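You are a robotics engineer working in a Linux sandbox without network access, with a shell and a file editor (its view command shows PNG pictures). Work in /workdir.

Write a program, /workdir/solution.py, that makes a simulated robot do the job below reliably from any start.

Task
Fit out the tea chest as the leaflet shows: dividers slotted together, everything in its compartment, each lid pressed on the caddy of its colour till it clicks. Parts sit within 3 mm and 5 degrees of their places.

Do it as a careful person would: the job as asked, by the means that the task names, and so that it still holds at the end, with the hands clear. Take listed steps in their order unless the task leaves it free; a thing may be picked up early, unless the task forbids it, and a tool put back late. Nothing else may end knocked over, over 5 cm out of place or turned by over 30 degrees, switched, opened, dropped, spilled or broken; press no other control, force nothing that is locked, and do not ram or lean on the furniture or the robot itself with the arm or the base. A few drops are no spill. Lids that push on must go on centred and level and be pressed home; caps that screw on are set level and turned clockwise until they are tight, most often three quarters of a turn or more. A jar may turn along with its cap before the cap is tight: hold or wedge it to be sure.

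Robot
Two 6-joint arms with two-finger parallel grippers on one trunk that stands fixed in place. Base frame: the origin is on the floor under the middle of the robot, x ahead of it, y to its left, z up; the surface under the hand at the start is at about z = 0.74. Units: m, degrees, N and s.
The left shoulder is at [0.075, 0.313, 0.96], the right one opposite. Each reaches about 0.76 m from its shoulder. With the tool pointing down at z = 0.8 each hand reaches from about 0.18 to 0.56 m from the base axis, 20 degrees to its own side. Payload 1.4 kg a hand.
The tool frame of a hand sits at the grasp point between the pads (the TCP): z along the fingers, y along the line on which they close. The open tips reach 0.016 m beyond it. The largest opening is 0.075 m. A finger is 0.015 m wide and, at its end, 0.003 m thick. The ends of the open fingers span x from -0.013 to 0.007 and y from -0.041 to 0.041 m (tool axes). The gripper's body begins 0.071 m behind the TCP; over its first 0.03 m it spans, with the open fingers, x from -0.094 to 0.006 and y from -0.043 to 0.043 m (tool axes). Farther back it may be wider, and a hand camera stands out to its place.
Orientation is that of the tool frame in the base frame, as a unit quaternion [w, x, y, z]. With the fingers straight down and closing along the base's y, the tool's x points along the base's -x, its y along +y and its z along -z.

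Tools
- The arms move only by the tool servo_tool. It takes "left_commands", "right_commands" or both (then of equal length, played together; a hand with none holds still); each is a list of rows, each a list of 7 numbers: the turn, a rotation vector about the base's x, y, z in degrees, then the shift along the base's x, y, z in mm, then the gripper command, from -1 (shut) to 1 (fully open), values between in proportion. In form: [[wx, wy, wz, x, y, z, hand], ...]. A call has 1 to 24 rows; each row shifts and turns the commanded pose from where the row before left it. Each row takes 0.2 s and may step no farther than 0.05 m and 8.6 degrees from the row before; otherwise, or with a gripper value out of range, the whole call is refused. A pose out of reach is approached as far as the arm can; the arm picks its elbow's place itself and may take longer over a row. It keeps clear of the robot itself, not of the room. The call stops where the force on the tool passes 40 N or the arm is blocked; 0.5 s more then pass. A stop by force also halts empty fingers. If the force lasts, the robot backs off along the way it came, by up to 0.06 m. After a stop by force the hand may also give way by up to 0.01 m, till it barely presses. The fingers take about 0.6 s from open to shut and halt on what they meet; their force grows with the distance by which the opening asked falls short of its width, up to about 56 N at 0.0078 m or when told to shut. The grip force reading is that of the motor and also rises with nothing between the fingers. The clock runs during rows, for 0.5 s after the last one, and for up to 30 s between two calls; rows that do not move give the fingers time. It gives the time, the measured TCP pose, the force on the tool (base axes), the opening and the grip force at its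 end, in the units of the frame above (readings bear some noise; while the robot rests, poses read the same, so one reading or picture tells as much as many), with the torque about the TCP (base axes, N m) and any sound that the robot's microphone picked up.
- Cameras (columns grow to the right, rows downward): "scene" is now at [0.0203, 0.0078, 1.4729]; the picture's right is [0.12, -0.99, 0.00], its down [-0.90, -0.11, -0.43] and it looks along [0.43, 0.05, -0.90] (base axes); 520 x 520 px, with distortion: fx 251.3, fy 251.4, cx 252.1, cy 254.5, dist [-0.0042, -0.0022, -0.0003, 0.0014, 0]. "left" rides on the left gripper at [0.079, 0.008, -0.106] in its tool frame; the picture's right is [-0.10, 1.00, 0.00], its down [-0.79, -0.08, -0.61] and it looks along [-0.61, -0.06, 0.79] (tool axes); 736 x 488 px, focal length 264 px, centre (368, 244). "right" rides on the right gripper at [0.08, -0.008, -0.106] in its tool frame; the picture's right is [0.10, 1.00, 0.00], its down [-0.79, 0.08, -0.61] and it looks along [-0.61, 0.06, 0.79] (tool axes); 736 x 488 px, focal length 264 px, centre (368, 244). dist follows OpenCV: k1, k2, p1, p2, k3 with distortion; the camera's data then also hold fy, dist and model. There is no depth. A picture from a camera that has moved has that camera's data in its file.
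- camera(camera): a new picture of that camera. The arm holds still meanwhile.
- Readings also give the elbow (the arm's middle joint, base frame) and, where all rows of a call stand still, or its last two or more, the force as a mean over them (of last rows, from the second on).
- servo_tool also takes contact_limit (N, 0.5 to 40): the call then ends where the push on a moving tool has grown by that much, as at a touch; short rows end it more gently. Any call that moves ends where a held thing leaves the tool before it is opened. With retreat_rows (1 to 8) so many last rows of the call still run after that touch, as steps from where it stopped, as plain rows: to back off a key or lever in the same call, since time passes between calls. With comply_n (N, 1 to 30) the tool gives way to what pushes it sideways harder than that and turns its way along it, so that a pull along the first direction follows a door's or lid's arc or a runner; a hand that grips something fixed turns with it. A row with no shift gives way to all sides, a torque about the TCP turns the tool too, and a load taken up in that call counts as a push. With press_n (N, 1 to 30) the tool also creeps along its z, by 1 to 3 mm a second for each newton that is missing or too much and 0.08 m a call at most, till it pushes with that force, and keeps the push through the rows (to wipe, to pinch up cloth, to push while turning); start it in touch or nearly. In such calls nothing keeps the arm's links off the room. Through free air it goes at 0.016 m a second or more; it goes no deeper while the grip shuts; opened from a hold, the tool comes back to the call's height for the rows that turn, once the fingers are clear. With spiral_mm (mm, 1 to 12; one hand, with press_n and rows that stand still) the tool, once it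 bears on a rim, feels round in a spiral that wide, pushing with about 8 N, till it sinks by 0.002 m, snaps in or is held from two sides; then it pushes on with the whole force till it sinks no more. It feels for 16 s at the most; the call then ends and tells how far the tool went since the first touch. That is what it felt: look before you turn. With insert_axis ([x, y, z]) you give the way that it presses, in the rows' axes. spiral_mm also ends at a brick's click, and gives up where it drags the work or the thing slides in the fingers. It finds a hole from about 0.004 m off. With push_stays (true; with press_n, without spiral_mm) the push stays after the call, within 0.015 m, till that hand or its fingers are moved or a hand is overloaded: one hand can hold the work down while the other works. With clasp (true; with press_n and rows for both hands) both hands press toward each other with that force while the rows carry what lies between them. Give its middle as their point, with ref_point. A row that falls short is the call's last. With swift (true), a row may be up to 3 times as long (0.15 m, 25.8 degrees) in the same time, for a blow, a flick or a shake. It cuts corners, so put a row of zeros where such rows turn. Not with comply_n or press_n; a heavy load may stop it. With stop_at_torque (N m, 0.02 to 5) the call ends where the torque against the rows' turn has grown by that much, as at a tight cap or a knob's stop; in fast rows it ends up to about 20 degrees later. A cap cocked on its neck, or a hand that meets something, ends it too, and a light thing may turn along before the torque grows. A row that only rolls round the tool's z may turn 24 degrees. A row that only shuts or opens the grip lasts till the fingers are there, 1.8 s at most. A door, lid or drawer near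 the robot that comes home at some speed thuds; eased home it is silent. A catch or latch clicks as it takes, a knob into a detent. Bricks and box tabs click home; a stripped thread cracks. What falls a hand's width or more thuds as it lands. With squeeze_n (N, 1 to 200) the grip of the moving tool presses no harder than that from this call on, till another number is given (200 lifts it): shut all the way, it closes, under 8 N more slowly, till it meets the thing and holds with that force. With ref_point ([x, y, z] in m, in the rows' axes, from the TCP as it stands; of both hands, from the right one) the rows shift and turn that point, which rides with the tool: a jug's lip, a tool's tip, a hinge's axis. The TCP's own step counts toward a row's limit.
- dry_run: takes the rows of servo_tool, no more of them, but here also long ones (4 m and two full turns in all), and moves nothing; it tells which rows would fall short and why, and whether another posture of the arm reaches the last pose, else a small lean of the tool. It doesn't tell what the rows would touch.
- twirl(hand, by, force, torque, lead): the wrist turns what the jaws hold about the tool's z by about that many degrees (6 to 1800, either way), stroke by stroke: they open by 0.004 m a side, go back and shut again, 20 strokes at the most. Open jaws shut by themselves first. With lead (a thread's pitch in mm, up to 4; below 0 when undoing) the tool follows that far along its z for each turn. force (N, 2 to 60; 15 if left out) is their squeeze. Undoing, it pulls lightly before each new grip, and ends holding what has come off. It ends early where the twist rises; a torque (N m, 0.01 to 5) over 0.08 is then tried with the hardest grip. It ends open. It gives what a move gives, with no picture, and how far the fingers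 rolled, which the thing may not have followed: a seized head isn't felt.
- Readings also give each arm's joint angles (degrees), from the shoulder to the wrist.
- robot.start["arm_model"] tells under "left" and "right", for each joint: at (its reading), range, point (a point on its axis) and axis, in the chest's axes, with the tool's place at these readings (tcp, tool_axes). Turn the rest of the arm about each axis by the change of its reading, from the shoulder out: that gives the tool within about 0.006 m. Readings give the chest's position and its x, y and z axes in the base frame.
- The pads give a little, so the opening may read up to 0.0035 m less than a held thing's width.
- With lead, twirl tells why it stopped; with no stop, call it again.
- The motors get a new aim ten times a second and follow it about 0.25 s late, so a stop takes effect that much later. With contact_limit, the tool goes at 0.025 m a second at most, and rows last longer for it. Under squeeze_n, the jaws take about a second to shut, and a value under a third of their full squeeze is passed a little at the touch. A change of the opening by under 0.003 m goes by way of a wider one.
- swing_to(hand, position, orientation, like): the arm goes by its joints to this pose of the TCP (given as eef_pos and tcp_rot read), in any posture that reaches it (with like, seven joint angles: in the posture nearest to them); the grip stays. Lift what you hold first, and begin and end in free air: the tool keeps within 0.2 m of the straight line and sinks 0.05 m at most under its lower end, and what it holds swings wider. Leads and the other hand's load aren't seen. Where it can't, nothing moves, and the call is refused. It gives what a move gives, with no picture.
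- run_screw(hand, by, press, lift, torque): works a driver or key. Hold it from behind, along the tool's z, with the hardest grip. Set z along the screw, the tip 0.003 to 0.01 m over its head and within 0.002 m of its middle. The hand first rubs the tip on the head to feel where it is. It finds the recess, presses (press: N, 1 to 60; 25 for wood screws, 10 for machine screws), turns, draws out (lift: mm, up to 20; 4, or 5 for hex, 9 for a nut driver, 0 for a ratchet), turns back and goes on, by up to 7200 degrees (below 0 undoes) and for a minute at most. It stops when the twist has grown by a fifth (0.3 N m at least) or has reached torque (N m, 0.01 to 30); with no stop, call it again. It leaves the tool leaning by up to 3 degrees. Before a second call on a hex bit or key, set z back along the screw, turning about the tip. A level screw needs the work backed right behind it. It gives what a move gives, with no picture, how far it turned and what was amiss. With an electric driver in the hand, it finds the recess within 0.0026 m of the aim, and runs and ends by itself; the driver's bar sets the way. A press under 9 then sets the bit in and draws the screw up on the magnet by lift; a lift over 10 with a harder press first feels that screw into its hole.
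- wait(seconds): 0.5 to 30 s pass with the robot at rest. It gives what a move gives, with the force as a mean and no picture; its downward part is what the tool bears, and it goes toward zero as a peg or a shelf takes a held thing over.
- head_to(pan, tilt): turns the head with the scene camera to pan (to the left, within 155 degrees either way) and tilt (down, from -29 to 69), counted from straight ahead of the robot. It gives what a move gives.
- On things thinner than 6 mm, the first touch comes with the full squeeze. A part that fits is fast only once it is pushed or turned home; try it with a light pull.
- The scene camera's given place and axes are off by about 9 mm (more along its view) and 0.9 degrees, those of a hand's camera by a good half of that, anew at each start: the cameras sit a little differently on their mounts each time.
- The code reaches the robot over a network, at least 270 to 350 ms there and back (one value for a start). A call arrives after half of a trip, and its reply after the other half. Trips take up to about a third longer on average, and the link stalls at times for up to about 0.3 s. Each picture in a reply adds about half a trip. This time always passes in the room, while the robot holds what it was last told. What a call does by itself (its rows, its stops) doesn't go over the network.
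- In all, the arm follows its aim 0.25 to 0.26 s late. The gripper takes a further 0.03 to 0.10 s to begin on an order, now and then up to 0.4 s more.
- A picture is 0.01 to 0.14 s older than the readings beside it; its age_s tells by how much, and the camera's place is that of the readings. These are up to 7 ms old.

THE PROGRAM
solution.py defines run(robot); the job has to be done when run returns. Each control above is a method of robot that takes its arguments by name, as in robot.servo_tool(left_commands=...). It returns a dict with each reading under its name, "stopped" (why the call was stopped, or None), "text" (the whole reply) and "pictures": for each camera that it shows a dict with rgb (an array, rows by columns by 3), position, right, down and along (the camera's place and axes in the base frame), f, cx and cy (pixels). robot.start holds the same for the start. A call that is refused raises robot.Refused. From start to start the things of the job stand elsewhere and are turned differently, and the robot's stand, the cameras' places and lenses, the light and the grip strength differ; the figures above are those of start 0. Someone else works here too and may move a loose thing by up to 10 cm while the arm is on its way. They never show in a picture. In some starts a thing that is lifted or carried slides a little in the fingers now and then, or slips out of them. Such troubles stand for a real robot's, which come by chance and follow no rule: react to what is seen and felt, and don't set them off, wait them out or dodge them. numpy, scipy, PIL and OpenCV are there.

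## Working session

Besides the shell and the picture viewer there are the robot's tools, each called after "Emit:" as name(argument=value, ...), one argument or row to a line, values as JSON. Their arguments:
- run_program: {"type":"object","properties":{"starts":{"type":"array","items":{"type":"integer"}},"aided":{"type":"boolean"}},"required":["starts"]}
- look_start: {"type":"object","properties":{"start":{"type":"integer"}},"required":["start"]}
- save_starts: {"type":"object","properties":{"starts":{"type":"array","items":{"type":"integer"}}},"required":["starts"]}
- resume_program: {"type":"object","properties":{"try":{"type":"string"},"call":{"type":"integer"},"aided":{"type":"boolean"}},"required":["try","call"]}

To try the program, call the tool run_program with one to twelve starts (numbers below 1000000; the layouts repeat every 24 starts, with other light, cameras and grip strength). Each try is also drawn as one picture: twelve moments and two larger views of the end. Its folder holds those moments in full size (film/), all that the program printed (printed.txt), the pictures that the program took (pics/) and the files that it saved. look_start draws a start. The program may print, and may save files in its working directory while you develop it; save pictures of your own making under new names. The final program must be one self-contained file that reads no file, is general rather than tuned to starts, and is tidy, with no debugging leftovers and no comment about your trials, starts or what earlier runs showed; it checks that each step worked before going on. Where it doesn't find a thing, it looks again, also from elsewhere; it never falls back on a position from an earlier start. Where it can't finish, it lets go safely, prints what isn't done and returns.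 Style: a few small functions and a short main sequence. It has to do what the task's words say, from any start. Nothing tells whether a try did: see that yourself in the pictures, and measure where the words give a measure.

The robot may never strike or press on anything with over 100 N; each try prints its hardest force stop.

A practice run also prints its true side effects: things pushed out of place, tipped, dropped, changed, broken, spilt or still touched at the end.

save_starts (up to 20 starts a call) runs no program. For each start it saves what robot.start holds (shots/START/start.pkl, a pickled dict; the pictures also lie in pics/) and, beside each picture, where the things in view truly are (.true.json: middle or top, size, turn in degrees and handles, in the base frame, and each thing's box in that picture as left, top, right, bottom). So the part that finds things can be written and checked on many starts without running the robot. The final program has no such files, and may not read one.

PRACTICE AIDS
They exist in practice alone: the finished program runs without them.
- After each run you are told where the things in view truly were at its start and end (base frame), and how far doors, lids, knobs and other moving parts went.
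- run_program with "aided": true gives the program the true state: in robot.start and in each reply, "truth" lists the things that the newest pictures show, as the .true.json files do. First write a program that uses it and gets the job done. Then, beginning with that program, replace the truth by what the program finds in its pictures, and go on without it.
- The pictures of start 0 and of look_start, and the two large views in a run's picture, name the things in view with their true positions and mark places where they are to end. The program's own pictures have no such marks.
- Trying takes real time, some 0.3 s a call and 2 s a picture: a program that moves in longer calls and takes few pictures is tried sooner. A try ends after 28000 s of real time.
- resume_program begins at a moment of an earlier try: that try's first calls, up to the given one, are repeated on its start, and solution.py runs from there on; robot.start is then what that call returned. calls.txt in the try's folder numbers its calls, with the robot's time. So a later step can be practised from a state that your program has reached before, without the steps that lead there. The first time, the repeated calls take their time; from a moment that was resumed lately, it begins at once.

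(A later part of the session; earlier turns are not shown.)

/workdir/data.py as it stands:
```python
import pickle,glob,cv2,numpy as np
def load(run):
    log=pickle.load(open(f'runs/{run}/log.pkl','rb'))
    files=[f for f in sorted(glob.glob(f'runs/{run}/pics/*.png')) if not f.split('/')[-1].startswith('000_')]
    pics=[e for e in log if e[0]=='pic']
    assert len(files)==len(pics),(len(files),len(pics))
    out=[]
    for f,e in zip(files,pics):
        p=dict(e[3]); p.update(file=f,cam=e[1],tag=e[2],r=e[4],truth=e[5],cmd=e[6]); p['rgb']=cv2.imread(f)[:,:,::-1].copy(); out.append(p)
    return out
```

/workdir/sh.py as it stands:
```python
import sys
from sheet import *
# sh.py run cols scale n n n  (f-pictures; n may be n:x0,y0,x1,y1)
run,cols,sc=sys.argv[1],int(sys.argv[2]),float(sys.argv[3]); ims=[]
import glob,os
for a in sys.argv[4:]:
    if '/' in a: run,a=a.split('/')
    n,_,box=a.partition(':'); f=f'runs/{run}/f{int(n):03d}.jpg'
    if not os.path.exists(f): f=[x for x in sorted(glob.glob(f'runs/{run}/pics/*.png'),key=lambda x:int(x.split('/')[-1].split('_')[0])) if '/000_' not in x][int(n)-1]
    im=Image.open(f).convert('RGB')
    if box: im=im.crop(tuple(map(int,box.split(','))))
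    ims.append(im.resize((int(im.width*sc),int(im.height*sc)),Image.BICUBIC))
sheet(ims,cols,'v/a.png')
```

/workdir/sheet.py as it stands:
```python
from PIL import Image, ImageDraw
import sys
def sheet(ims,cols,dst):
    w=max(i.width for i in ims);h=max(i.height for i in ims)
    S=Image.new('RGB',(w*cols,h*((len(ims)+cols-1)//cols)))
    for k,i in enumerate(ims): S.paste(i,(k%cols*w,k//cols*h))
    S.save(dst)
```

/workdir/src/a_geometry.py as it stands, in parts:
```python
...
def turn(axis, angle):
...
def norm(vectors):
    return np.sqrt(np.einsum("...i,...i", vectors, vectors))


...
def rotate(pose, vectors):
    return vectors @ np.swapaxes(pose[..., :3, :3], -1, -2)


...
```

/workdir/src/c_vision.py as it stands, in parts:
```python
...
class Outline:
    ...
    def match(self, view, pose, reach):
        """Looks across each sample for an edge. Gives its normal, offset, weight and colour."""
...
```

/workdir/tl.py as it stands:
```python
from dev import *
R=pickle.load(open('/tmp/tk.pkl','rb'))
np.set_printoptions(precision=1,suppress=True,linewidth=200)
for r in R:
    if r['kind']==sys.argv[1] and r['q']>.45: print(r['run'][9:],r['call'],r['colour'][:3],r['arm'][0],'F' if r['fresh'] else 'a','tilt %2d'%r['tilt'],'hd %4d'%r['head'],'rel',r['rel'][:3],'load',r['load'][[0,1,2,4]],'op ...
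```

```bash
cd /workdir && timeout 500 python3 ev.py 014; cat > tl2.py <<'E'
from dev import *
R=pickle.load(open('/tmp/ev.pkl','rb'))
np.set_printoptions(precision=1,suppress=True,linewidth=200)
for col in('amber','white'):
  for tag in('held','stowed','review'):
    for lo,hi in((0,30),(30,99)):
      E=np.array([r['err'] for r in R if r['kind']=='jar' and r['colour']==col and r['tag']==tag and lo<=r['z']<hi+(0 if hi>50 else 20) and (r['z']<50)==(lo==0) and norm(r['err'])<15] )
      if len(E)>1: print(col,tag,lo,len(E),E.mean(0),E.std(0))
for r in R:
    if r['kind']=='jar' and r['colour']=='white' and r['run'].endswith(('67','63')) and r['tag']!='review': print(r['run'],r['call'],r['pic'],r['tag'],'tilt',int(r['tilt']),'z %.1f'%r['z'],'err',r['err'],'true',rotate(turn(Z,-r['head']),np.r_[r['true'],0])[:2])
E
python3 tl2.py
```

```text
caddy held 0 107 mean [-0.   -0.16  0.19] sd [0.99 0.45 0.87] | true off rms 25.4
caddy held 27 49 mean [ 0.05 -0.13  0.06] sd [1.06 0.38 0.9 ] | true off rms 36.5
caddy stowed 0 66 mean [0.31 0.01 0.01] sd [0.44 0.38 0.13] | true off rms 46.5
caddy stowed 27 22 mean [ 0.44 -0.03 -0.02] sd [0.37 0.42 0.17] | true off rms 52.1
caddy review 0 6 mean [-0.61 -0.08 -0.01] sd [0.22 0.34 0.04] | true off rms 75.1
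closed caddy held 0 95 mean [ 0.59  0.1  -0.45] sd [0.82 0.61 0.88] | true off rms 3.4
closed caddy held 27 19 mean [ 0.46  0.1  -0.2 ] sd [1.04 0.46 0.78] | true off rms 2.8
closed caddy stowed 0 208 mean [ 0.1   0.   -0.06] sd [0.57 0.5  0.14] | true off rms 3.1
closed caddy stowed 27 45 mean [ 0.58  0.09 -0.13] sd [0.56 0.43 0.15] | true off rms 2.9
closed caddy review 0 75 mean [-0.05 -0.07 -0.03] sd [0.38 0.43 0.04] | true off rms 1.8
closed caddy review 27 29 mean [-0.02 -0.01 -0.02] sd [0.22 0.42 0.03] | true off rms 1.8
lid held 0 8 mean [ 1.33  0.55 -0.38] sd [1.38 0.47 1.67] | true off rms 5.3
lid held 27 8 mean [ 1.16  0.31 -0.13] sd [0.85 0.3  0.7 ] | true off rms 3.5
lid over 0 4 mean [ 1.63  1.33 -0.4 ] sd [2.14 0.72 2.26] | true off rms 3.8
lid over 27 4 mean [1.58 0.53 0.55] sd [0.57 0.36 0.95] | true off rms 1.8
jar held 0 115 mean [ 0.55 -0.1  -0.25] sd [0.88 0.56 0.95] | true off rms 3.2
jar held 27 43 mean [0.74 0.   0.1 ] sd [1.07 0.64 0.86] | true off rms 4.5
jar stowed 0 129 mean [ 0.17  0.02 -0.  ] sd [0.62 0.49 0.14] | true off rms 3.7
jar stowed 27 59 mean [ 0.15 -0.02  0.05] sd [0.66 0.58 0.16] | true off rms 3.9
jar review 0 63 mean [ 0.1  -0.02 -0.02] sd [0.39 0.42 0.06] | true off rms 1.6
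jar review 27 23 mean [ 0.2  -0.07 -0.03] sd [0.44 0.36 0.06] | true off rms 1.6
carton held 0 28 mean [ 0.03  0.01 -0.91] sd [0.45 0.43 0.37] | true off rms 3.6
carton stowed 0 12 mean [-0.33 -0.09 -0.38] sd [0.29 0.42 0.07] | true off rms 1.7
carton review 0 16 mean [-0.11 -0.11 -0.01] sd [0.28 0.45 0.04] | true off rms 1.5
carton review 27 6 mean [-0.31  0.2  -0.01] sd [0.39 0.29 0.02] | true off rms 1.0
amber held 0 23 [ 0.3 -0.  -0.2] [0.5 0.4 0.6]
amber held 30 18 [ 0.6 -0.2 -0.4] [0.5 0.5 0.6]
amber stowed 0 33 [ 0.3 -0.2 -0.1] [0.5 0.4 0.1]
amber review 0 42 [ 0.2 -0.2 -0.1] [0.4 0.4 0. ]
white held 0 63 [ 1.   0.1 -0.1] [1.  0.5 1. ]
white held 30 18 [ 0.  -0.2  0.3] [0.9 0.4 0.8]
white stowed 0 155 [0.1 0.1 0. ] [0.7 0.5 0.1]
white review 0 44 [0.  0.1 0. ] [0.4 0.4 0. ]
014_start63 770 230 held tilt 15 z 120.7 err [ 0.1 -0.1 -0.3] true [ 0.2 -1.9]
014_start63 772 231 held tilt 15 z 79.3 err [ 0.2 -0.4 -0.7] true [-2.7  1.3]
014_start63 780 232 held tilt 15 z 42.4 err [ 0.  -0.5 -0.6] true [-0.7  1.2]
014_start63 785 233 stowed tilt 15 z 36.9 err [-0.2  0.2 -0.1] true [0.4 1.1]
014_start63 833 245 held tilt 4 z 122.2 err [-0.2 -0.6 -0.8] true [-0.5  0.7]
014_start63 835 246 held tilt 4 z 81.4 err [-0.3 -0.4 -0.6] true [-1.1 -0.1]
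014_start63 840 247 held tilt 4 z 38.5 err [ 1.5  0.5 -0.5] true [-2.3 -1.7]
014_start63 845 248 stowed tilt 4 z 36.9 err [ 0.1  0.5 -0.1] true [-5.1 -2.1]
014_start63 847 249 stowed tilt 4 z 37.0 err [ 0.2  0.6 -0. ] true [-5.1 -2.1]
014_start63 849 250 stowed tilt 4 z 36.9 err [ 0.2  0.7 -0.1] true [-5.  -2.3]
014_start63 857 251 held tilt 5 z 34.7 err [ 3.  -0.2 -2.3] true [-3.3  0.1]
014_start63 864 252 stowed tilt 5 z 37.0 err [0.7 0.3 0. ] true [-5.3 -0.9]
014_start63 868 253 stowed tilt 5 z 37.2 err [-0.7  0.6  0.2] true [-5.3 -0.9]
014_start63 870 254 stowed tilt 5 z 37.4 err [ 0.  -1.   0.4] true [5.3 0.7]
014_start63 878 255 held tilt 29 z 37.8 err [ 1.1 -1.2  0.8] true [-0.7 -2.3]
014_start63 887 256 stowed tilt 29 z 37.2 err [ 1.2 -0.7  0.2] true [-3.5  2.2]
014_start63 891 257 stowed tilt 29 z 36.9 err [-0.2 -0.6 -0.1] true [-3.5  2.3]
014_start63 893 258 stowed tilt 29 z 37.0 err [-0.9  0.2 -0. ] true [2.8 3.1]
014_start63 900 259 held tilt 30 z 36.8 err [ 0.8  0.8 -0.2] true [-0.1 -1.1]
014_start63 909 260 stowed tilt 30 z 37.0 err [-1.3  0.5  0. ] true [-3.6 -1.8]
014_start63 911 261 stowed tilt 30 z 37.1 err [-0.4  0.7  0.1] true [-3.6 -1.8]
014_start63 913 262 stowed tilt 30 z 37.4 err [-0.8  0.7  0.4] true [-3.8  1.5]
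014_start63 917 263 held tilt 30 z 38.4 err [ 0.1 -0.3  0.4] true [-2.8  0.4]
014_start63 922 264 stowed tilt 30 z 37.1 err [0.5 0.6 0.1] true [-0.9 -1.7]
014_start67 978 270 held tilt 25 z 120.0 err [-1.4  0.9  1. ] true [-2.9  0.3]
014_start67 980 271 held tilt 25 z 82.2 err [-2.2  0.2  1.2] true [-0.7 -0.3]
014_start67 985 272 held tilt 25 z 38.8 err [ 1.2  0.1 -0.2] true [2.  2.6]
014_start67 992 273 stowed tilt 25 z 37.0 err [0.1 0.2 0. ] true [-2.2  1. ]
014_start67 994 274 stowed tilt 25 z 37.1 err [-0.   0.3  0.1] true [-2.2  1.1]
014_start67 996 275 stowed tilt 25 z 37.1 err [0.2 0.2 0.1] true [-2.2  1.1]
014_start67 1001 276 held tilt 29 z 37.4 err [ 1.7  0.5 -0.6] true [-2.1  2.5]
014_start67 1010 277 stowed tilt 29 z 37.2 err [-0.7 -1.1  0.2] true [-5.   1.2]
014_start67 1012 278 stowed tilt 29 z 37.1 err [-0.8 -0.9  0.1] true [-5.   1.2]
014_start67 1014 279 stowed tilt 29 z 36.9 err [ 1.6 -0.6 -0.1] true [-0.2 -5.1]
014_start67 1018 280 held tilt 30 z 39.0 err [-2.1  1.9  1. ] true [-0.4 -3.7]
014_start67 1025 281 stowed tilt 30 z 37.1 err [ 0.8 -1.4  0.1] true [-1.2  0.5]
014_start67 1049 286 held tilt 20 z 114.6 err [ 0.1 -0.2 -0.4] true [-0.5  3.4]
014_start67 1051 287 held tilt 20 z 86.6 err [-2.1 -0.3  2.6] true [-0.5  0.6]
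014_start67 1058 288 held tilt 20 z 45.8 err [ 1.2 -0.1  3.8] true [-0.5  0.6]
014_start67 1067 289 stowed tilt 20 z 37.0 err [-0.4  0.1 -0. ] true [-6.5 -0.2]
014_start67 1070 290 stowed tilt 20 z 37.2 err [-0.6  0.3  0.2] true [-6.5 -0.2]
014_start67 1073 291 stowed tilt 20 z 37.0 err [-3.2  0.6 -0. ] true [-6.5 -0.1]
014_start67 1077 292 stowed tilt 20 z 37.0 err [ 0.5 -0.2  0. ] true [-7.2  0.6]
014_start67 1079 293 stowed tilt 20 z 37.2 err [0.  0.4 0.2] true [-1.6 -7.1]
014_start67 1083 294 held tilt 30 z 36.1 err [ 2.8  0.6 -0.9] true [-0.5 -3.6]
014_start67 1089 295 stowed tilt 30 z 37.0 err [0.1 0.7 0. ] true [-4.9  0.6]
014_start67 1091 296 stowed tilt 30 z 37.4 err [0.1 0.  0.4] true [-4.9  0.7]
014_start67 1094 297 stowed tilt 30 z 37.1 err [-0.   0.4  0.1] true [-3.1  3.8]
014_start67 1103 298 held tilt 30 z 35.1 err [ 3.5  0.8 -1.9] true [-2.1  3.7]
014_start67 1108 299 stowed tilt 30 z 37.0 err [ 0.8  0.3 -0. ] true [-5.6  0.1]
014_start67 1111 300 stowed tilt 30 z 37.2 err [0.3 0.4 0.2] true [-5.6  0.1]
014_start67 1113 301 stowed tilt 30 z 37.3 err [0.6 0.  0.3] true [ 4.7 -3. ]
014_start67 1119 302 held tilt 30 z 38.4 err [ 1.  -0.8  0.4] true [ 1.9 -2. ]
014_start67 1126 303 stowed tilt 30 z 37.0 err [ 0.6 -0.1 -0. ] true [-2.1  1. ]
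```

```bash
cd /workdir && python3 sh.py 014_start67 3 1.6 272:200,100,540,400 276:200,100,540,400 294:200,100,540,400 298:200,100,540,400 288:200,100,540,400 014_start63/251:200,100,540,400
```

```text
(no output)
```

View /workdir/v/a.png

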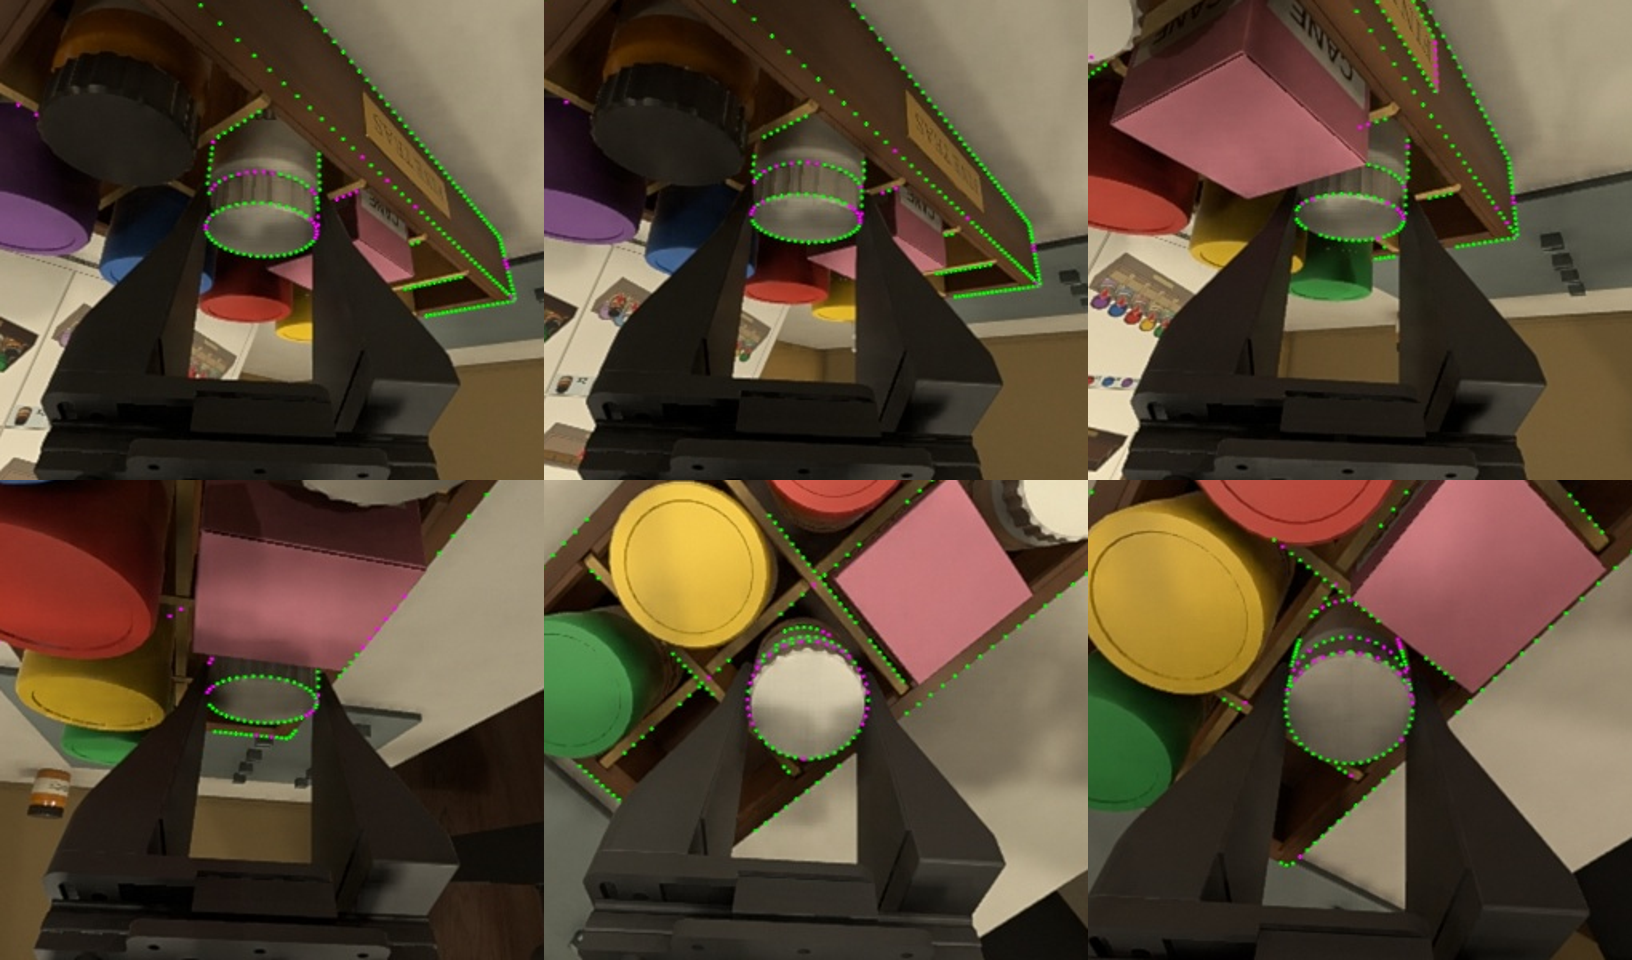

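```bash
cd /workdir && python3 tl.py "closed caddy" | cut -c1-150
```

```text
30 417 gre r F tilt 35 hd   35 rel [ 1.  -0.4  4.4] load [-0.  -0.2  0.1 -0.2] op [ 1.9 -0.2  4. ] ris [ 3.9 -0.5] OFF [-0.9  1.2]
30 442 yel r F tilt 30 hd   42 rel [-0.1 -0.5  3.7] load [-0.4  0.1  0.3  1.2] op [ 1.  -0.6 -0.1] ris [ 2.2 -3.1] OFF [ 1.6 -0.8]
30 471 red r F tilt 25 hd   40 rel [ 0.5  0.4 -0.6] load [ 1.   0.3 -1.2  0.2] op [-1.1 -0.3 -1. ] ris [ 0.6 -0.8] OFF [-1.6 -1.1]
30 494 blu r F tilt 29 hd  -42 rel [-0.2 -0.5  2.1] load [ 0.3  0.  -0.3  0.3] op [ 0.2 -0.4 -0.5] ris [3.8 1. ] OFF [ 0.5 -1.1]
30 517 pur r F tilt 20 hd   45 rel [ 0.1 -0.3  4.2] load [ 0.5  0.3 -0.8  0.4] op [ 0.4 -0.7 -0.3] ris [ 2.  -2.5] OFF [ 0.8 -0.6]
30 833 red r a tilt 25 hd   48 rel [1.5 0.5 6.4] load [-0.4  0.5  0.7 -0.6] op [-0.   0.5 -0.5] ris [ 3.2 -1.7] OFF [-0.3  1. ]
31 530 gre r F tilt 25 hd   42 rel [ 0.2 -0.5  3.1] load [ 0.5  0.1 -0.8  0.2] op [ 0.   0.9 -0.5] ris [ 0.7 -0.7] OFF [-3.4  3. ]
31 547 gre r a tilt 25 hd   59 rel [-0.1  0.4  1.4] load [-1.9 -0.1  1.1  1.8] op [-0.2 -0.6 -1.9] ris [-0.1 -0.5] OFF [0.1 2.4]
31 568 gre l a tilt 24 hd  -49 rel [0.2 0.2 1.5] load [ 0.2 -0.1  0.6  0.6] op [0.1 0.4 1.6] ris [0.1 2.1] OFF [-0.5 -0.3]
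31 597 yel r F tilt  9 hd  -77 rel [0.5 0.5 4.7] load [ 0.1 -0.1 -0.3 -0.3] op [ 0.6  0.6 -0.7] ris [2.9 3.1] OFF [2.1 2.4]
31 613 yel r a tilt 20 hd   68 rel [ 0.2 -0.1  2. ] load [-1.   0.3  2.  -0.6] op [-0.1  0.8  0.2] ris [ 1.5 -1. ] OFF [-2.8  1.3]
31 635 yel r a tilt 10 hd  -79 rel [-0.8 -0.   4. ] load [ 0.3 -0.1  2.8  0.8] op [-0.6  1.2  3.8] ris [-0.1  3.7] OFF [0.2 1.3]
31 668 red r F tilt 10 hd   59 rel [-0.5  0.3 -0.1] load [-0.1  0.1 -2.1  0. ] op [ 0.1  0.3 -0.1] ris [ 0.4 -0.5] OFF [-0.3  3.3]
31 693 red r a tilt  9 hd   64 rel [ 0.8 -0.4  2.7] load [-2.4 -0.   0.4 -0.1] op [0.1 0.1 0.3] ris [ 0.  -0.4] OFF [-1.7 -1.3]
31 739 blu r F tilt 10 hd   81 rel [-0.5  1.3  2.2] load [ 0.1 -0.3 -0.3  0. ] op [ 0.4 -1.   2.4] ris [ 0.2 -1.3] OFF [-0.8  1.9]
31 758 blu r a tilt 10 hd   68 rel [-0.1 -0.2  2.4] load [-0.5 -0.1  0.9  0.7] op [ 0.8 -0.3  1.5] ris [ 1.8 -1.7] OFF [0.8 0.7]
31 796 pur r F tilt 15 hd   39 rel [0.2 0.3 2.3] load [ 0.1 -0.1 -0.2  0.3] op [ 0.  -0.3  0.1] ris [ 0.5 -3.3] OFF [-2.2 -0.4]
31 811 pur r a tilt  5 hd  -53 rel [-0.3 -0.2  2.8] load [ 0.  -0.3  1.3  0.6] op [ 0.   0.  -0.2] ris [2.7 1.7] OFF [ 0.5 -0.1]
31 1351 blu r a tilt  5 hd   75 rel [ 1.3 -1.2  5.8] load [-1.9 -0.4  1.   0.9] op [-0.2 -0.   0.2] ris [ 0.8 -0.8] OFF [ 2.7 -1.3]
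31 1371 blu r a tilt 10 hd  -53 rel [0.5 0.2 2.4] load [-0.3 -0.3  1.9  0.8] op [0.4 0.5 0.9] ris [-0.2  1.3] OFF [1.1 1. ]
47 371 gre r F tilt 55 hd  -11 rel [-0.1  0.4  4.2] load [-0.1 -0.1 -0.5  2.6] op [1.1 0.7 2.2] ris [2.6 1. ] OFF [ 1.4 -1.2]
47 397 yel r F tilt 24 hd   44 rel [-0.2  0.4  0.8] load [ 0.5  0.2 -0.6 -0.2] op [-0.2  0.1 -0.6] ris [-3.3 -0.6] OFF [-2.1  0.1]
47 412 yel r a tilt 30 hd   61 rel [-0.3 -0.3  2.6] load [ 0.1  0.2  0.5 -1.1] op [-0.1 -0.3 -0.2] ris [ 0.5 -0.4] OFF [-2.2 -0.9]
47 434 yel l a tilt 30 hd  -58 rel [-0.2  0.1  1.9] load [ 0.4 -0.2  1.4  1.8] op [1.1 0.3 2.3] ris [2.5 0.6] OFF [0.6 0.1]
47 463 red r F tilt 19 hd   51 rel [-0.2  0.1  2.3] load [ 0.2  0.1 -0.3 -0.2] op [ 0.2  0.2 -0.6] ris [-4.3  0.7] OFF [-1. -1.]
47 486 blu r F tilt 19 hd  -50 rel [ 0.4 -0.1  3. ] load [ 0.1 -0.5 -0.2 -0.1] op [-0.4 -0.  -0.3] ris [-2.4 -2.3] OFF [-2.7 -0.9]
47 503 blu r a tilt 19 hd   63 rel [-0.9 -0.7  3.2] load [-0.8  0.2  0.9 -0.8] op [ 0.3 -0.3  0.2] ris [1.  0.3] OFF [-2.  -2.7]
47 522 blu r a tilt 10 hd  -85 rel [0.1 0.2 3. ] load [ 2.7 -0.3 -0.3 -4.7] op [0. 0. 0.] ris [-1.4 -2.3] OFF [-3.7 -1.5]
47 538 blu r a tilt 25 hd   86 rel [-0.5  0.1  2.5] load [ 0.2 -0.3  0.4  0.1] op [ 1.  -1.7  3.2] ris [ 0.4 -0.2] OFF [ 0.4 -1.6]
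47 566 pur r F tilt 15 hd   53 rel [ 0.6 -0.1  4.9] load [ 0.1 -0.1 -0.3 -0.4] op [ 0.   0.3 -1.8] ris [ 2.4 -0.4] OFF [ 0.4 -1. ]
47 793 red r a tilt 24 hd   46 rel [-0.3  0.5  3.1] load [-0.5  0.3  1.8 -1. ] op [ 0.6 -0.   0.5] ris [3.4 0.7] OFF [-2.5 -1.1]
47 813 red l a tilt 34 hd  -42 rel [ 0.5 -0.6  3.5] load [-0.5  0.1  0.6  0.6] op [ 0.3 -0.2  0.2] ris [2.1 0.3] OFF [0.7 0.3]
47 833 blu r a tilt 19 hd   56 rel [0.5 0.  4.8] load [ 1.5  0.2 -0.8 -0.6] op [ 1.8 -0.6  2.1] ris [1.  0.2] OFF [-1.1 -2.7]
47 854 blu r a tilt 19 hd  -47 rel [-0.2 -0.4  2.2] load [-3.2 -0.4  0.4 -0.5] op [0.  0.6 2.1] ris [ 1.5 -0.7] OFF [-2.4 -0.8]
50 609 gre r F tilt 24 hd   22 rel [0.9 0.7 6.1] load [ 0.6  0.2 -0.8  0.7] op [ 0.5 -0.1  0.1] ris [ 2.6 -0.2] OFF [-1.8 -1. ]
50 626 gre r a tilt 24 hd   32 rel [-0.3 -0.2  1.4] load [-2.   0.3  2.5 -0.8] op [1. 0. 2.] ris [ 1.7 -0. ] OFF [-4.2  0.3]
50 643 gre l a tilt 25 hd  -35 rel [-0.4  0.   1.9] load [-1.2 -0.1 -1.1  1.5] op [ 0.8 -0.1  0. ] ris [2.3 0.7] OFF [-0.6  0.4]
50 673 red r F tilt 15 hd  -38 rel [-0.1 -2.7 -1. ] load [ 0.   0.  -0.  -0.1] op [0.2 0.1 0.5] ris [0.4 0. ] OFF [-1.1 -3.8]
50 688 red r a tilt 15 hd   58 rel [0.1 0.1 1.3] load [-0.7  0.3  2.1 -1.1] op [ 0.6 -0.  -0.5] ris [-1.   1.2] OFF [-2.8  0.8]
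50 708 red r a tilt  5 hd  -77 rel [1.4 0.3 2.7] load [-0.1 -0.1  0.9  1. ] op [-1.2  1.4  2.9] ris [-0.5  1.6] OFF [1.9 2.3]
50 731 red r a tilt 10 hd  120 rel [ 0.2 -0.4  2.5] load [ 1.3 -0.3 -0.5 -5. ] op [-1.3 -0.2  0.8] ris [-3.2  0. ] OFF [-2.8  0.5]
50 749 red r a tilt 19 hd   91 rel [ 0.3 -0.4  2.7] load [-3.4 -0.1  2.4  0.5] op [-0.1 -2.2  3.8] ris [ 0.3 -2.7] OFF [0.5 1.4]
50 792 blu r F tilt 13 hd   63 rel [-0.8  0.3  2.5] load [ 0.4  0.2  0.2 -2.8] op [-0.1 -0.1  0.2] ris [ 0.  -2.5] OFF [-3.5 -0.7]
50 809 blu r a tilt 14 hd   58 rel [-0.1 -0.3  4.1] load [-1.6  0.2  1.2 -1. ] op [ 0.4 -0.  -0.5] ris [-0.3 -1.1] OFF [-2.4  0.3]
50 829 blu r a tilt 10 hd  -91 rel [0.1 0.4 2.7] load [ 2.8 -0.2  0.8 -7.6] op [-1.   0.1  0.6] ris [-2.4  0.4] OFF [-3.5  1.4]
50 846 blu r a tilt 14 hd  -53 rel [ 0.5 -0.1  1.9] load [ 1.3 -0.3  1.   0.1] op [1.  1.8 5.2] ris [3.3 2.8] OFF [ 0.5 -0.3]
50 875 pur r F tilt 15 hd  -58 rel [ 0.5 -0.1  3. ] load [-0.1 -0.1 -0.1  0.4] op [1.3 1.8 3. ] ris [1.8 1.9] OFF [0.4 0.4]
52 517 yel r F tilt 25 hd   46 rel [-0.3 -0.3  1.8] load [-0.7 -0.2  0.7  1.2] op [-1.5  0.4 -0.8] ris [-2.5 -1. ] OFF [0.7 0.7]
52 546 red r F tilt 20 hd   39 rel [0.2 0.4 2.5] load [ 0.5  0.1 -0.7  0.3] op [0.2 0.6 0.2] ris [ 2.  -0.5] OFF [-1.3  2.2]
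52 569 red r a tilt 19 hd   62 rel [-0.2 -0.3 -0.1] load [-2.   0.3 -2.8 -1.7] op [ 0.   0.  -0.5] ris [ 0.  -2.1] OFF [-2.  -1.8]
52 585 red r a tilt 15 hd  -80 rel [0.6 0.2 2.1] load [-1.4 -0.1  1.1  0.6] op [-0.1  0.   0. ] ris [0.3 0.5] OFF [0.3 1.1]
52 614 blu r F tilt 15 hd   43 rel [ 1.5 -0.6  6.2] load [ 0.6  0.1 -1.   0.5] op [0.3 0.  0.3] ris [ 3.3 -3.3] OFF [ 0.9 -0.9]
52 645 pur r F tilt 14 hd   50 rel [-0.2  1.   4.6] load [ 0.5  0.1 -1.5 -0.3] op [ 1.7 -1.5  1.3] ris [ 1.8 -0.7] OFF [-1.3  0.5]
52 971 blu r a tilt 20 hd   53 rel [-0.2  0.3  2.8] load [ 0.3  0.2 -0.2 -0.6] op [ 0.7 -0.8  1.5] ris [ 0.8 -1.1] OFF [ 0.3 -1.5]
56 463 gre r F tilt 35 hd   83 rel [ 2.1 -1.2  7.5] load [-0.4 -0.   1.1  2.3] op [-0.7 -0.2 -0.6] ris [-0.6 -1.2] OFF [ 3.  -0.1]
56 481 gre r a tilt 25 hd   52 rel [ 1.2 -1.4  4.8] load [-0.4  0.4  0.9 -0.7] op [ 0.9  0.1 -1.2] ris [3.7 0.2] OFF [-0.  -1.6]
56 508 yel r F tilt 20 hd   43 rel [-0.9  0.9  2.2] load [ 0.7  0.1 -0.8  0.1] op [ 0.6 -0.4  1.3] ris [ 0.6 -1.7] OFF [-1.8 -1.9]
56 529 yel r a tilt 20 hd   64 rel [-0.6  0.1  1.6] load [-3.2  0.4  1.8 -0.4] op [ 1.3 -0.   2.7] ris [1.2 0.2] OFF [-2.6  0.3]
56 548 yel r a tilt 10 hd  -83 rel [ 1.1 -1.5  1.7] load [-1.   0.1  1.6  0.9] op [-0.8  0.6  0.6] ris [-1.5  2.7] OFF [1.5 0. ]
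56 576 red r F tilt 15 hd   45 rel [-1.  -0.1  2.1] load [ 0.3  0.4 -0.6  0.6] op [0.1 0.3 0.2] ris [ 2.  -1.8] OFF [-1.5 -0.4]
56 606 blu r F tilt 10 hd   50 rel [1.1 0.1 3.3] load [-0.4  0.1  0.3  0.6] op [ 0.4 -0.6  1.4] ris [ 1.3 -0.2] OFF [0.8 1.7]
56 630 pur r F tilt  5 hd  -46 rel [0.2 0.7 4.3] load [ 0.1 -0.  -0.2  0.7] op [-0.2  0.2  0.1] ris [1.5 1. ] OFF [2.4 0.9]
56 650 pur r a tilt 10 hd  -46 rel [-0.2 -0.6  2.2] load [ 1.6  0.1 -0.4  1.2] op [0.5 0.2 0. ] ris [ 0.6 -0.1] OFF [ 1.5 -1. ]
57 526 gre l F tilt 10 hd  -21 rel [0.9 0.6 4.2] load [ 0.8  0.  -1.1 -0.3] op [-2.7 -1.3 -3.5] ris [-0.7 -1.6] OFF [ 0.  -2.6]
57 547 gre l a tilt  9 hd  -53 rel [0.2 0.4 2.9] load [-0.7 -0.1  0.7  0.3] op [0.1 0.2 0.2] ris [0.4 0.9] OFF [ 0.3 -0.3]
57 574 yel r F tilt 34 hd   51 rel [2.  0.2 5.9] load [ 0.2  0.3 -0.8  1.5] op [ 1.6 -0.1  1.8] ris [ 3.1 -0.3] OFF [4.3 1. ]
57 595 yel l a tilt 15 hd  -67 rel [-0.7 -0.6  2.4] load [-0.4 -0.5  4.7  2.7] op [-0.2  0.2  0.1] ris [1.8 4. ] OFF [ 2.1 -2.3]
57 617 yel l a tilt  0 hd   83 rel [0.8 1.8 3.4] load [ 0.3 -0.2  0.9  0.8] op [-0.2 -1.3  0.7] ris [-0.  -3.5] OFF [3.3 0.2]
57 639 yel l a tilt  4 hd -120 rel [-0.3  1.7  6.1] load [ 1.   0.1 -1.5  1.5] op [ 0.5 -2.4 -3.4] ris [-0.8  2.8] OFF [ 3.6 -1.2]
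57 662 yel l a tilt 25 hd   46 rel [0.8 0.2 1.8] load [ 0.2  0.1 -1.3  1. ] op [ 0.5  0.2 -0.6] ris [1.3 1.5] OFF [2.7 1.2]
57 680 yel l a tilt 15 hd  -51 rel [-0.5 -0.1  2.6] load [ 0.8 -0.1  4.2  3.2] op [ 0.  -0.1  0.1] ris [2.  0.6] OFF [ 3.3 -2.5]
57 705 yel l a tilt 25 hd  -95 rel [-0.1 -0.6  2.5] load [0.9 0.1 1.6 2.7] op [-0.2  0.1  0.6] ris [-1.   1.1] OFF [ 2.7 -1.2]
57 731 red l F tilt 25 hd  -73 rel [ 0.2 -0.7  3.7] load [-0.3 -0.  -0.2  2.1] op [0.2 0.4 0.5] ris [2.5 1.5] OFF [ 0.1 -1.6]
57 755 blu r F tilt 19 hd   37 rel [ 0.5 -0.1  3.1] load [ 0.9  0.1 -1.2  0.4] op [-0.2  0.1 -0.4] ris [ 1.7 -1.2] OFF [-0.3 -0.2]
57 783 pur r F tilt 15 hd   94 rel [ 0.8 -0.2  4.3] load [-0.3  0.2  0.3  0.1] op [ 0.3 -0.1  0.1] ris [ 0.1 -2.5] OFF [ 2.4 -1.5]
57 803 pur r a tilt 14 hd   71 rel [-0.5  0.1  2.3] load [ 1.1  0.2  0.5 -0.9] op [ 0.5 -0.6  0.6] ris [-0.3 -1. ] OFF [-1.9 -1.7]
57 824 pur r a tilt  9 hd  -72 rel [-0.6 -0.2  1.6] load [ 1.1 -0.1  0.3 -3.6] op [-0.2 -2.1 -0.6] ris [-0.8 -0.1] OFF [-3.9 -1.6]
57 845 pur r a tilt 20 hd   96 rel [ 0.  -0.3  3.5] load [ 1.6  0.1 -0.5  0.8] op [-0.1 -0.5  0.1] ris [-1.9 -0.8] OFF [ 1.9 -2.1]
57 871 pur r a tilt 21 hd  -44 rel [ 0.1 -0.3  1. ] load [-1.5 -0.3  0.6  0.7] op [-0.4 -0.6  0.4] ris [0.9 0.6] OFF [-0.8 -1.2]
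57 1135 blu r a tilt 20 hd   53 rel [0.4 0.1 2.5] load [ 0.7  0.2  0.6 -0.5] op [1.6 0.4 4.8] ris [ 2.4 -2.2] OFF [-1.1 -0.8]
63 468 gre r F tilt 25 hd   34 rel [-0.1  0.1  4.4] load [ 0.5 -0.  -0.6  0. ] op [-0.5  0.5 -0.9] ris [1.4 0.4] OFF [-2.6  3.6]
63 490 gre l a tilt 24 hd  -50 rel [0.7 0.2 4.1] load [-0.  -0.1 -0.9  0.6] op [ 1.4  0.3 -0.7] ris [3.2 2.2] OFF [ 1.6 -1.5]
63 521 yel r F tilt 19 hd  -84 rel [0.9 0.8 4. ] load [-0.4 -0.3  0.6 -5.5] op [-1.   1.   1.4] ris [-0.   3.6] OFF [-2.7  2.8]
63 539 yel r a tilt 25 hd   69 rel [-0.1 -0.6  4.3] load [-0.   0.2  0.9 -1.4] op [ 0.8 -2.5  5.3] ris [ 0.2 -2.8] OFF [-1.4 -1.7]
63 564 red r F tilt 15 hd  -43 rel [-0.1 -0.2  4.3] load [ 0.1 -0.4 -0.2  0.1] op [-0.7 -1.1 -1.4] ris [0.7 1.1] OFF [-2.  -2.7]
63 585 red r a tilt 15 hd   69 rel [-0.  -0.2  3. ] load [-1.1  0.2  0.6 -0.6] op [0.1 0.  0.3] ris [ 0.  -0.9] OFF [-2.2 -2.6]
63 599 red r a tilt 10 hd  -86 rel [ 0.2 -0.1  2.7] load [-1.4 -0.1  3.2 -0.3] op [-0.1  0.3  1.1] ris [0.6 2.6] OFF [-2.1  0.3]
63 628 blu r F tilt 10 hd  -42 rel [-0.1  0.2  4.4] load [ 0.3 -0.4 -0.7  0.5] op [ 0.2 -0.2  0.2] ris [ 2.  -0.2] OFF [-0.6  0.3]
63 655 pur r F tilt  9 hd   46 rel [-0.3  0.5  3.2] load [ 0.1  0.1 -0.9  1.6] op [-0.2 -0.3  0. ] ris [ 1.6 -1.1] OFF [ 0.6 -1.1]
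63 1010 gre l a tilt 24 hd  -42 rel [0.2 0.3 3.7] load [-0.1 -0.  -2.2  1.1] op [1.6 0.4 0.7] ris [3.8 1.5] OFF [ 3.5 -0.3]
63 1032 gre r a tilt 25 hd   48 rel [0.2 0.5 4.8] load [ 0.3  0.2  0.1 -0.6] op [ 0.2 -0.4  0.2] ris [-0.3 -1.2] OFF [-0.6  0.7]
63 1050 yel r a tilt 20 hd   47 rel [-0.6  0.4  2.7] load [0.3 0.1 0.9 0.1] op [-0.3 -0.6  0.4] ris [ 1.7 -1.9] OFF [-0.5  0.1]
67 499 gre r F tilt 29 hd   41 rel [0.4 0.  2.2] load [ 0.1 -0.1 -0.7  1.3] op [-0.2 -0.2 -0.1] ris [ 1.9 -1.9] OFF [1.9 1.6]
67 520 gre r a tilt 29 hd   42 rel [0.3 0.4 3.4] load [ 1.  -0.  -1.6  1.4] op [ 2.  -1.2  5.8] ris [ 6.3 -1.4] OFF [ 2.9 -1.5]
67 539 gre r a tilt 35 hd   62 rel [-0.6  0.1  1.2] load [-0.5  0.   1.8  1.5] op [ 0.7 -0.3  0.6] ris [-0.6 -0.8] OFF [0.6 1.7]
67 568 yel r F tilt 25 hd   46 rel [-0.1  0.5  2.5] load [ 0.2 -0.  -1.4  2.2] op [ 0.3 -0.7  0.2] ris [ 0.6 -1.6] OFF [ 3.  -0.3]
67 586 yel r a tilt 30 hd   55 rel [ 1.3 -0.4  5.1] load [ 0.8 -0.   0.8 -0.9] op [ 1.1 -1.4 -0.2] ris [ 1.6 -2.2] OFF [-2.2 -0.8]
67 603 yel r a tilt 30 hd   67 rel [0.2 0.2 1.2] load [ 2.7 -0.2  1.  -1. ] op [-0.2  0.3  2.1] ris [ 2.7 -2.6] OFF [-1.4  1.5]
67 628 red r F tilt 25 hd   61 rel [ 2.9 -0.5  6.5] load [ 0.4  0.2 -0.6 -0.2] op [-1.1 -1.9  2.4] ris [ 0.4 -2.9] OFF [-3.4  0.6]
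67 649 red r a tilt 25 hd   55 rel [-0.5  0.6  1.7] load [ 0.1  0.4  1.2 -0.6] op [-0.1 -0.7  1.9] ris [-0.3 -3.5] OFF [-3.8  1.3]
67 667 red r a tilt 20 hd  -90 rel [ 0.6 -0.4  2.2] load [ 2.8  0.1 -2.8 -2. ] op [-0.4  0.2  0.1] ris [-0.1 -0.6] OFF [-3.4 -1.7]
67 690 red r a tilt 30 hd   80 rel [ 0.2 -1.3  5.9] load [-1.1 -0.   2.7  3.8] op [ 0.8 -0.9  3.4] ris [-0.1 -2.6] OFF [ 3.7 -1.4]
67 717 red r a tilt 25 hd   56 rel [-0.4  0.3  2. ] load [ 0.5  0.1  0.8 -0.4] op [ 0.9 -1.   3.1] ris [ 3.4 -3. ] OFF [-2.9  1.9]
67 741 red r a tilt 30 hd   37 rel [ 0.1 -0.1  2.3] load [-0.8  0.1  0.9 -0.5] op [0.3 0.3 1.5] ris [ 1.6 -0.8] OFF [-2.9  1.2]
67 767 red r a tilt 30 hd   82 rel [ 0.1 -1.8  3. ] load [-0.8 -0.   2.4  3.7] op [ 2.5 -2.4  2.7] ris [ 3.3 -2.5] OFF [ 3.8 -1.4]
67 793 red r a tilt 30 hd   56 rel [0.1 0.3 2.4] load [ 0.4 -0.1  0.4 -0.5] op [0.1 0.  0.3] ris [ 2.6 -1.4] OFF [-2.2 -0.7]
67 828 blu r F tilt 19 hd   48 rel [0.6 0.  2.5] load [ 0.8  0.1 -1.  -0.1] op [ 0.4 -0.   0.4] ris [2.3 1.1] OFF [-0.9  0. ]
67 1218 red r a tilt 20 hd   40 rel [-0.2  0.8  1.2] load [ 0.5 -0.  -0.5 -1. ] op [-0.8  0.1 -1.8] ris [ 0.7 -1. ] OFF [-2.   1.6]
67 1237 pur r a tilt 20 hd  -44 rel [-0.1  0.2  3.8] load [-0.5  0.1  2.7  0.3] op [1.  0.4 2.2] ris [2.8 3.1] OFF [-0.9  1.5]
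67 1266 red r a tilt 20 hd   37 rel [0.  0.3 3.7] load [ 0.6  0.2  0.4 -0.7] op [ 2.  -0.4  1.7] ris [-3.9  2.8] OFF [-1.2  2.8]
67 1286 red r a tilt 30 hd   34 rel [-0.2 -0.   2.7] load [-0.   0.4  1.4 -0.4] op [ 1.5 -0.2  0.4] ris [2.1 0. ] OFF [-1.1  0.5]
```

```bash
cd /workdir && cat > tm.py <<'E'
from dev import *
np.set_printoptions(precision=2,suppress=True,linewidth=200)
R=[]
vec=lambda l:np.array(re.findall(r'\[([-\d\. ]+)\]',l.split(']',1)[1])[0].split(),float)
TK={(r['run'],r['call']):r for r in pickle.load(open('/tmp/tk.pkl','rb'))}
for run in sorted(glob.glob(f'runs/{sys.argv[1]}*')):
    loads=[]
    for l in open(run+'/out.txt'):
        if not re.match(r'\[\d+ p',l): continue
        k=int(l[1:].split()[0])
        if '] gripped' in l: loads=[]
        if ']   load' in l and float(l.split(' q ')[1].split()[0])>.4: loads.append(vec(l))
        if '] release' in l and (run[5:],k) in TK: TK[run[5:],k]['loads']=list(loads)
def foot(r,o):
    t=np.radians(r['tilt']); h={'jar':48,'closed caddy':57,'caddy':47,'carton':47}[r['kind']]
    return np.array([-np.cos(t)*o[0]+np.sin(t)*o[2], -h*np.radians(o[4])])
for kind,col in(('caddy',None),('closed caddy',None),('jar','amber'),('jar','white'),('carton',None)):
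  for fresh in(True,False):
    S=[r for r in TK.values() if r['kind']==kind and r['fresh']==fresh and r['q']>.45 and col in(None,r['colour']) and r.get('loads') and len(r['loads'])==(3 if fresh else 1)]
    if len(S)<3: continue
    res=np.array([r['off']-r['rel'][:2] for r in S]); print(kind,col,fresh,len(S),'resid',res.mean(0),res.std(0))
    x=res[:,0].copy()
    for j in range(1,len(S[0]['loads'])+1):
        F=np.array([foot(r,r['loads'][-j]) for r in S])
        print('    undo',j,'rot only: %.2f %.2f'%((x+F[:,1]).mean(),(x+F[:,1]).std()),' all: %.2f %.2f'%((x+F.sum(1)).mean(),(x+F.sum(1)).std())); x=x+F.sum(1)
    y=res[:,1]+np.array([r['loads'][-1][1] + np.radians(r['loads'][-1][3])*(-50) for r in S]); print('    y undo',y.mean().round(2),y.std().round(2))
    y=res[:,1]+np.array([r['loads'][-1][1] + np.radians(r['loads'][-1][3])*(50) for r in S]); print('    y undo',y.mean().round(2),y.std().round(2))
    for a in 'lr':
        yy=np.array([q[1] for q,r in zip(res,S) if r['arm'][0]==a]); 
        if len(yy)>2: print('    arm',a,len(yy),yy.mean().round(2),yy.std().round(2))
    print('    corr y with risen y %.2f opened y %.2f'%(np.corrcoef(res[:,1],[r['risen'][1] for r in S])[0,1],np.corrcoef(res[:,1],[r['opened'][1] for r in S])[0,1]))
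E
python3 tm.py 014
```

```text
(no output)
```

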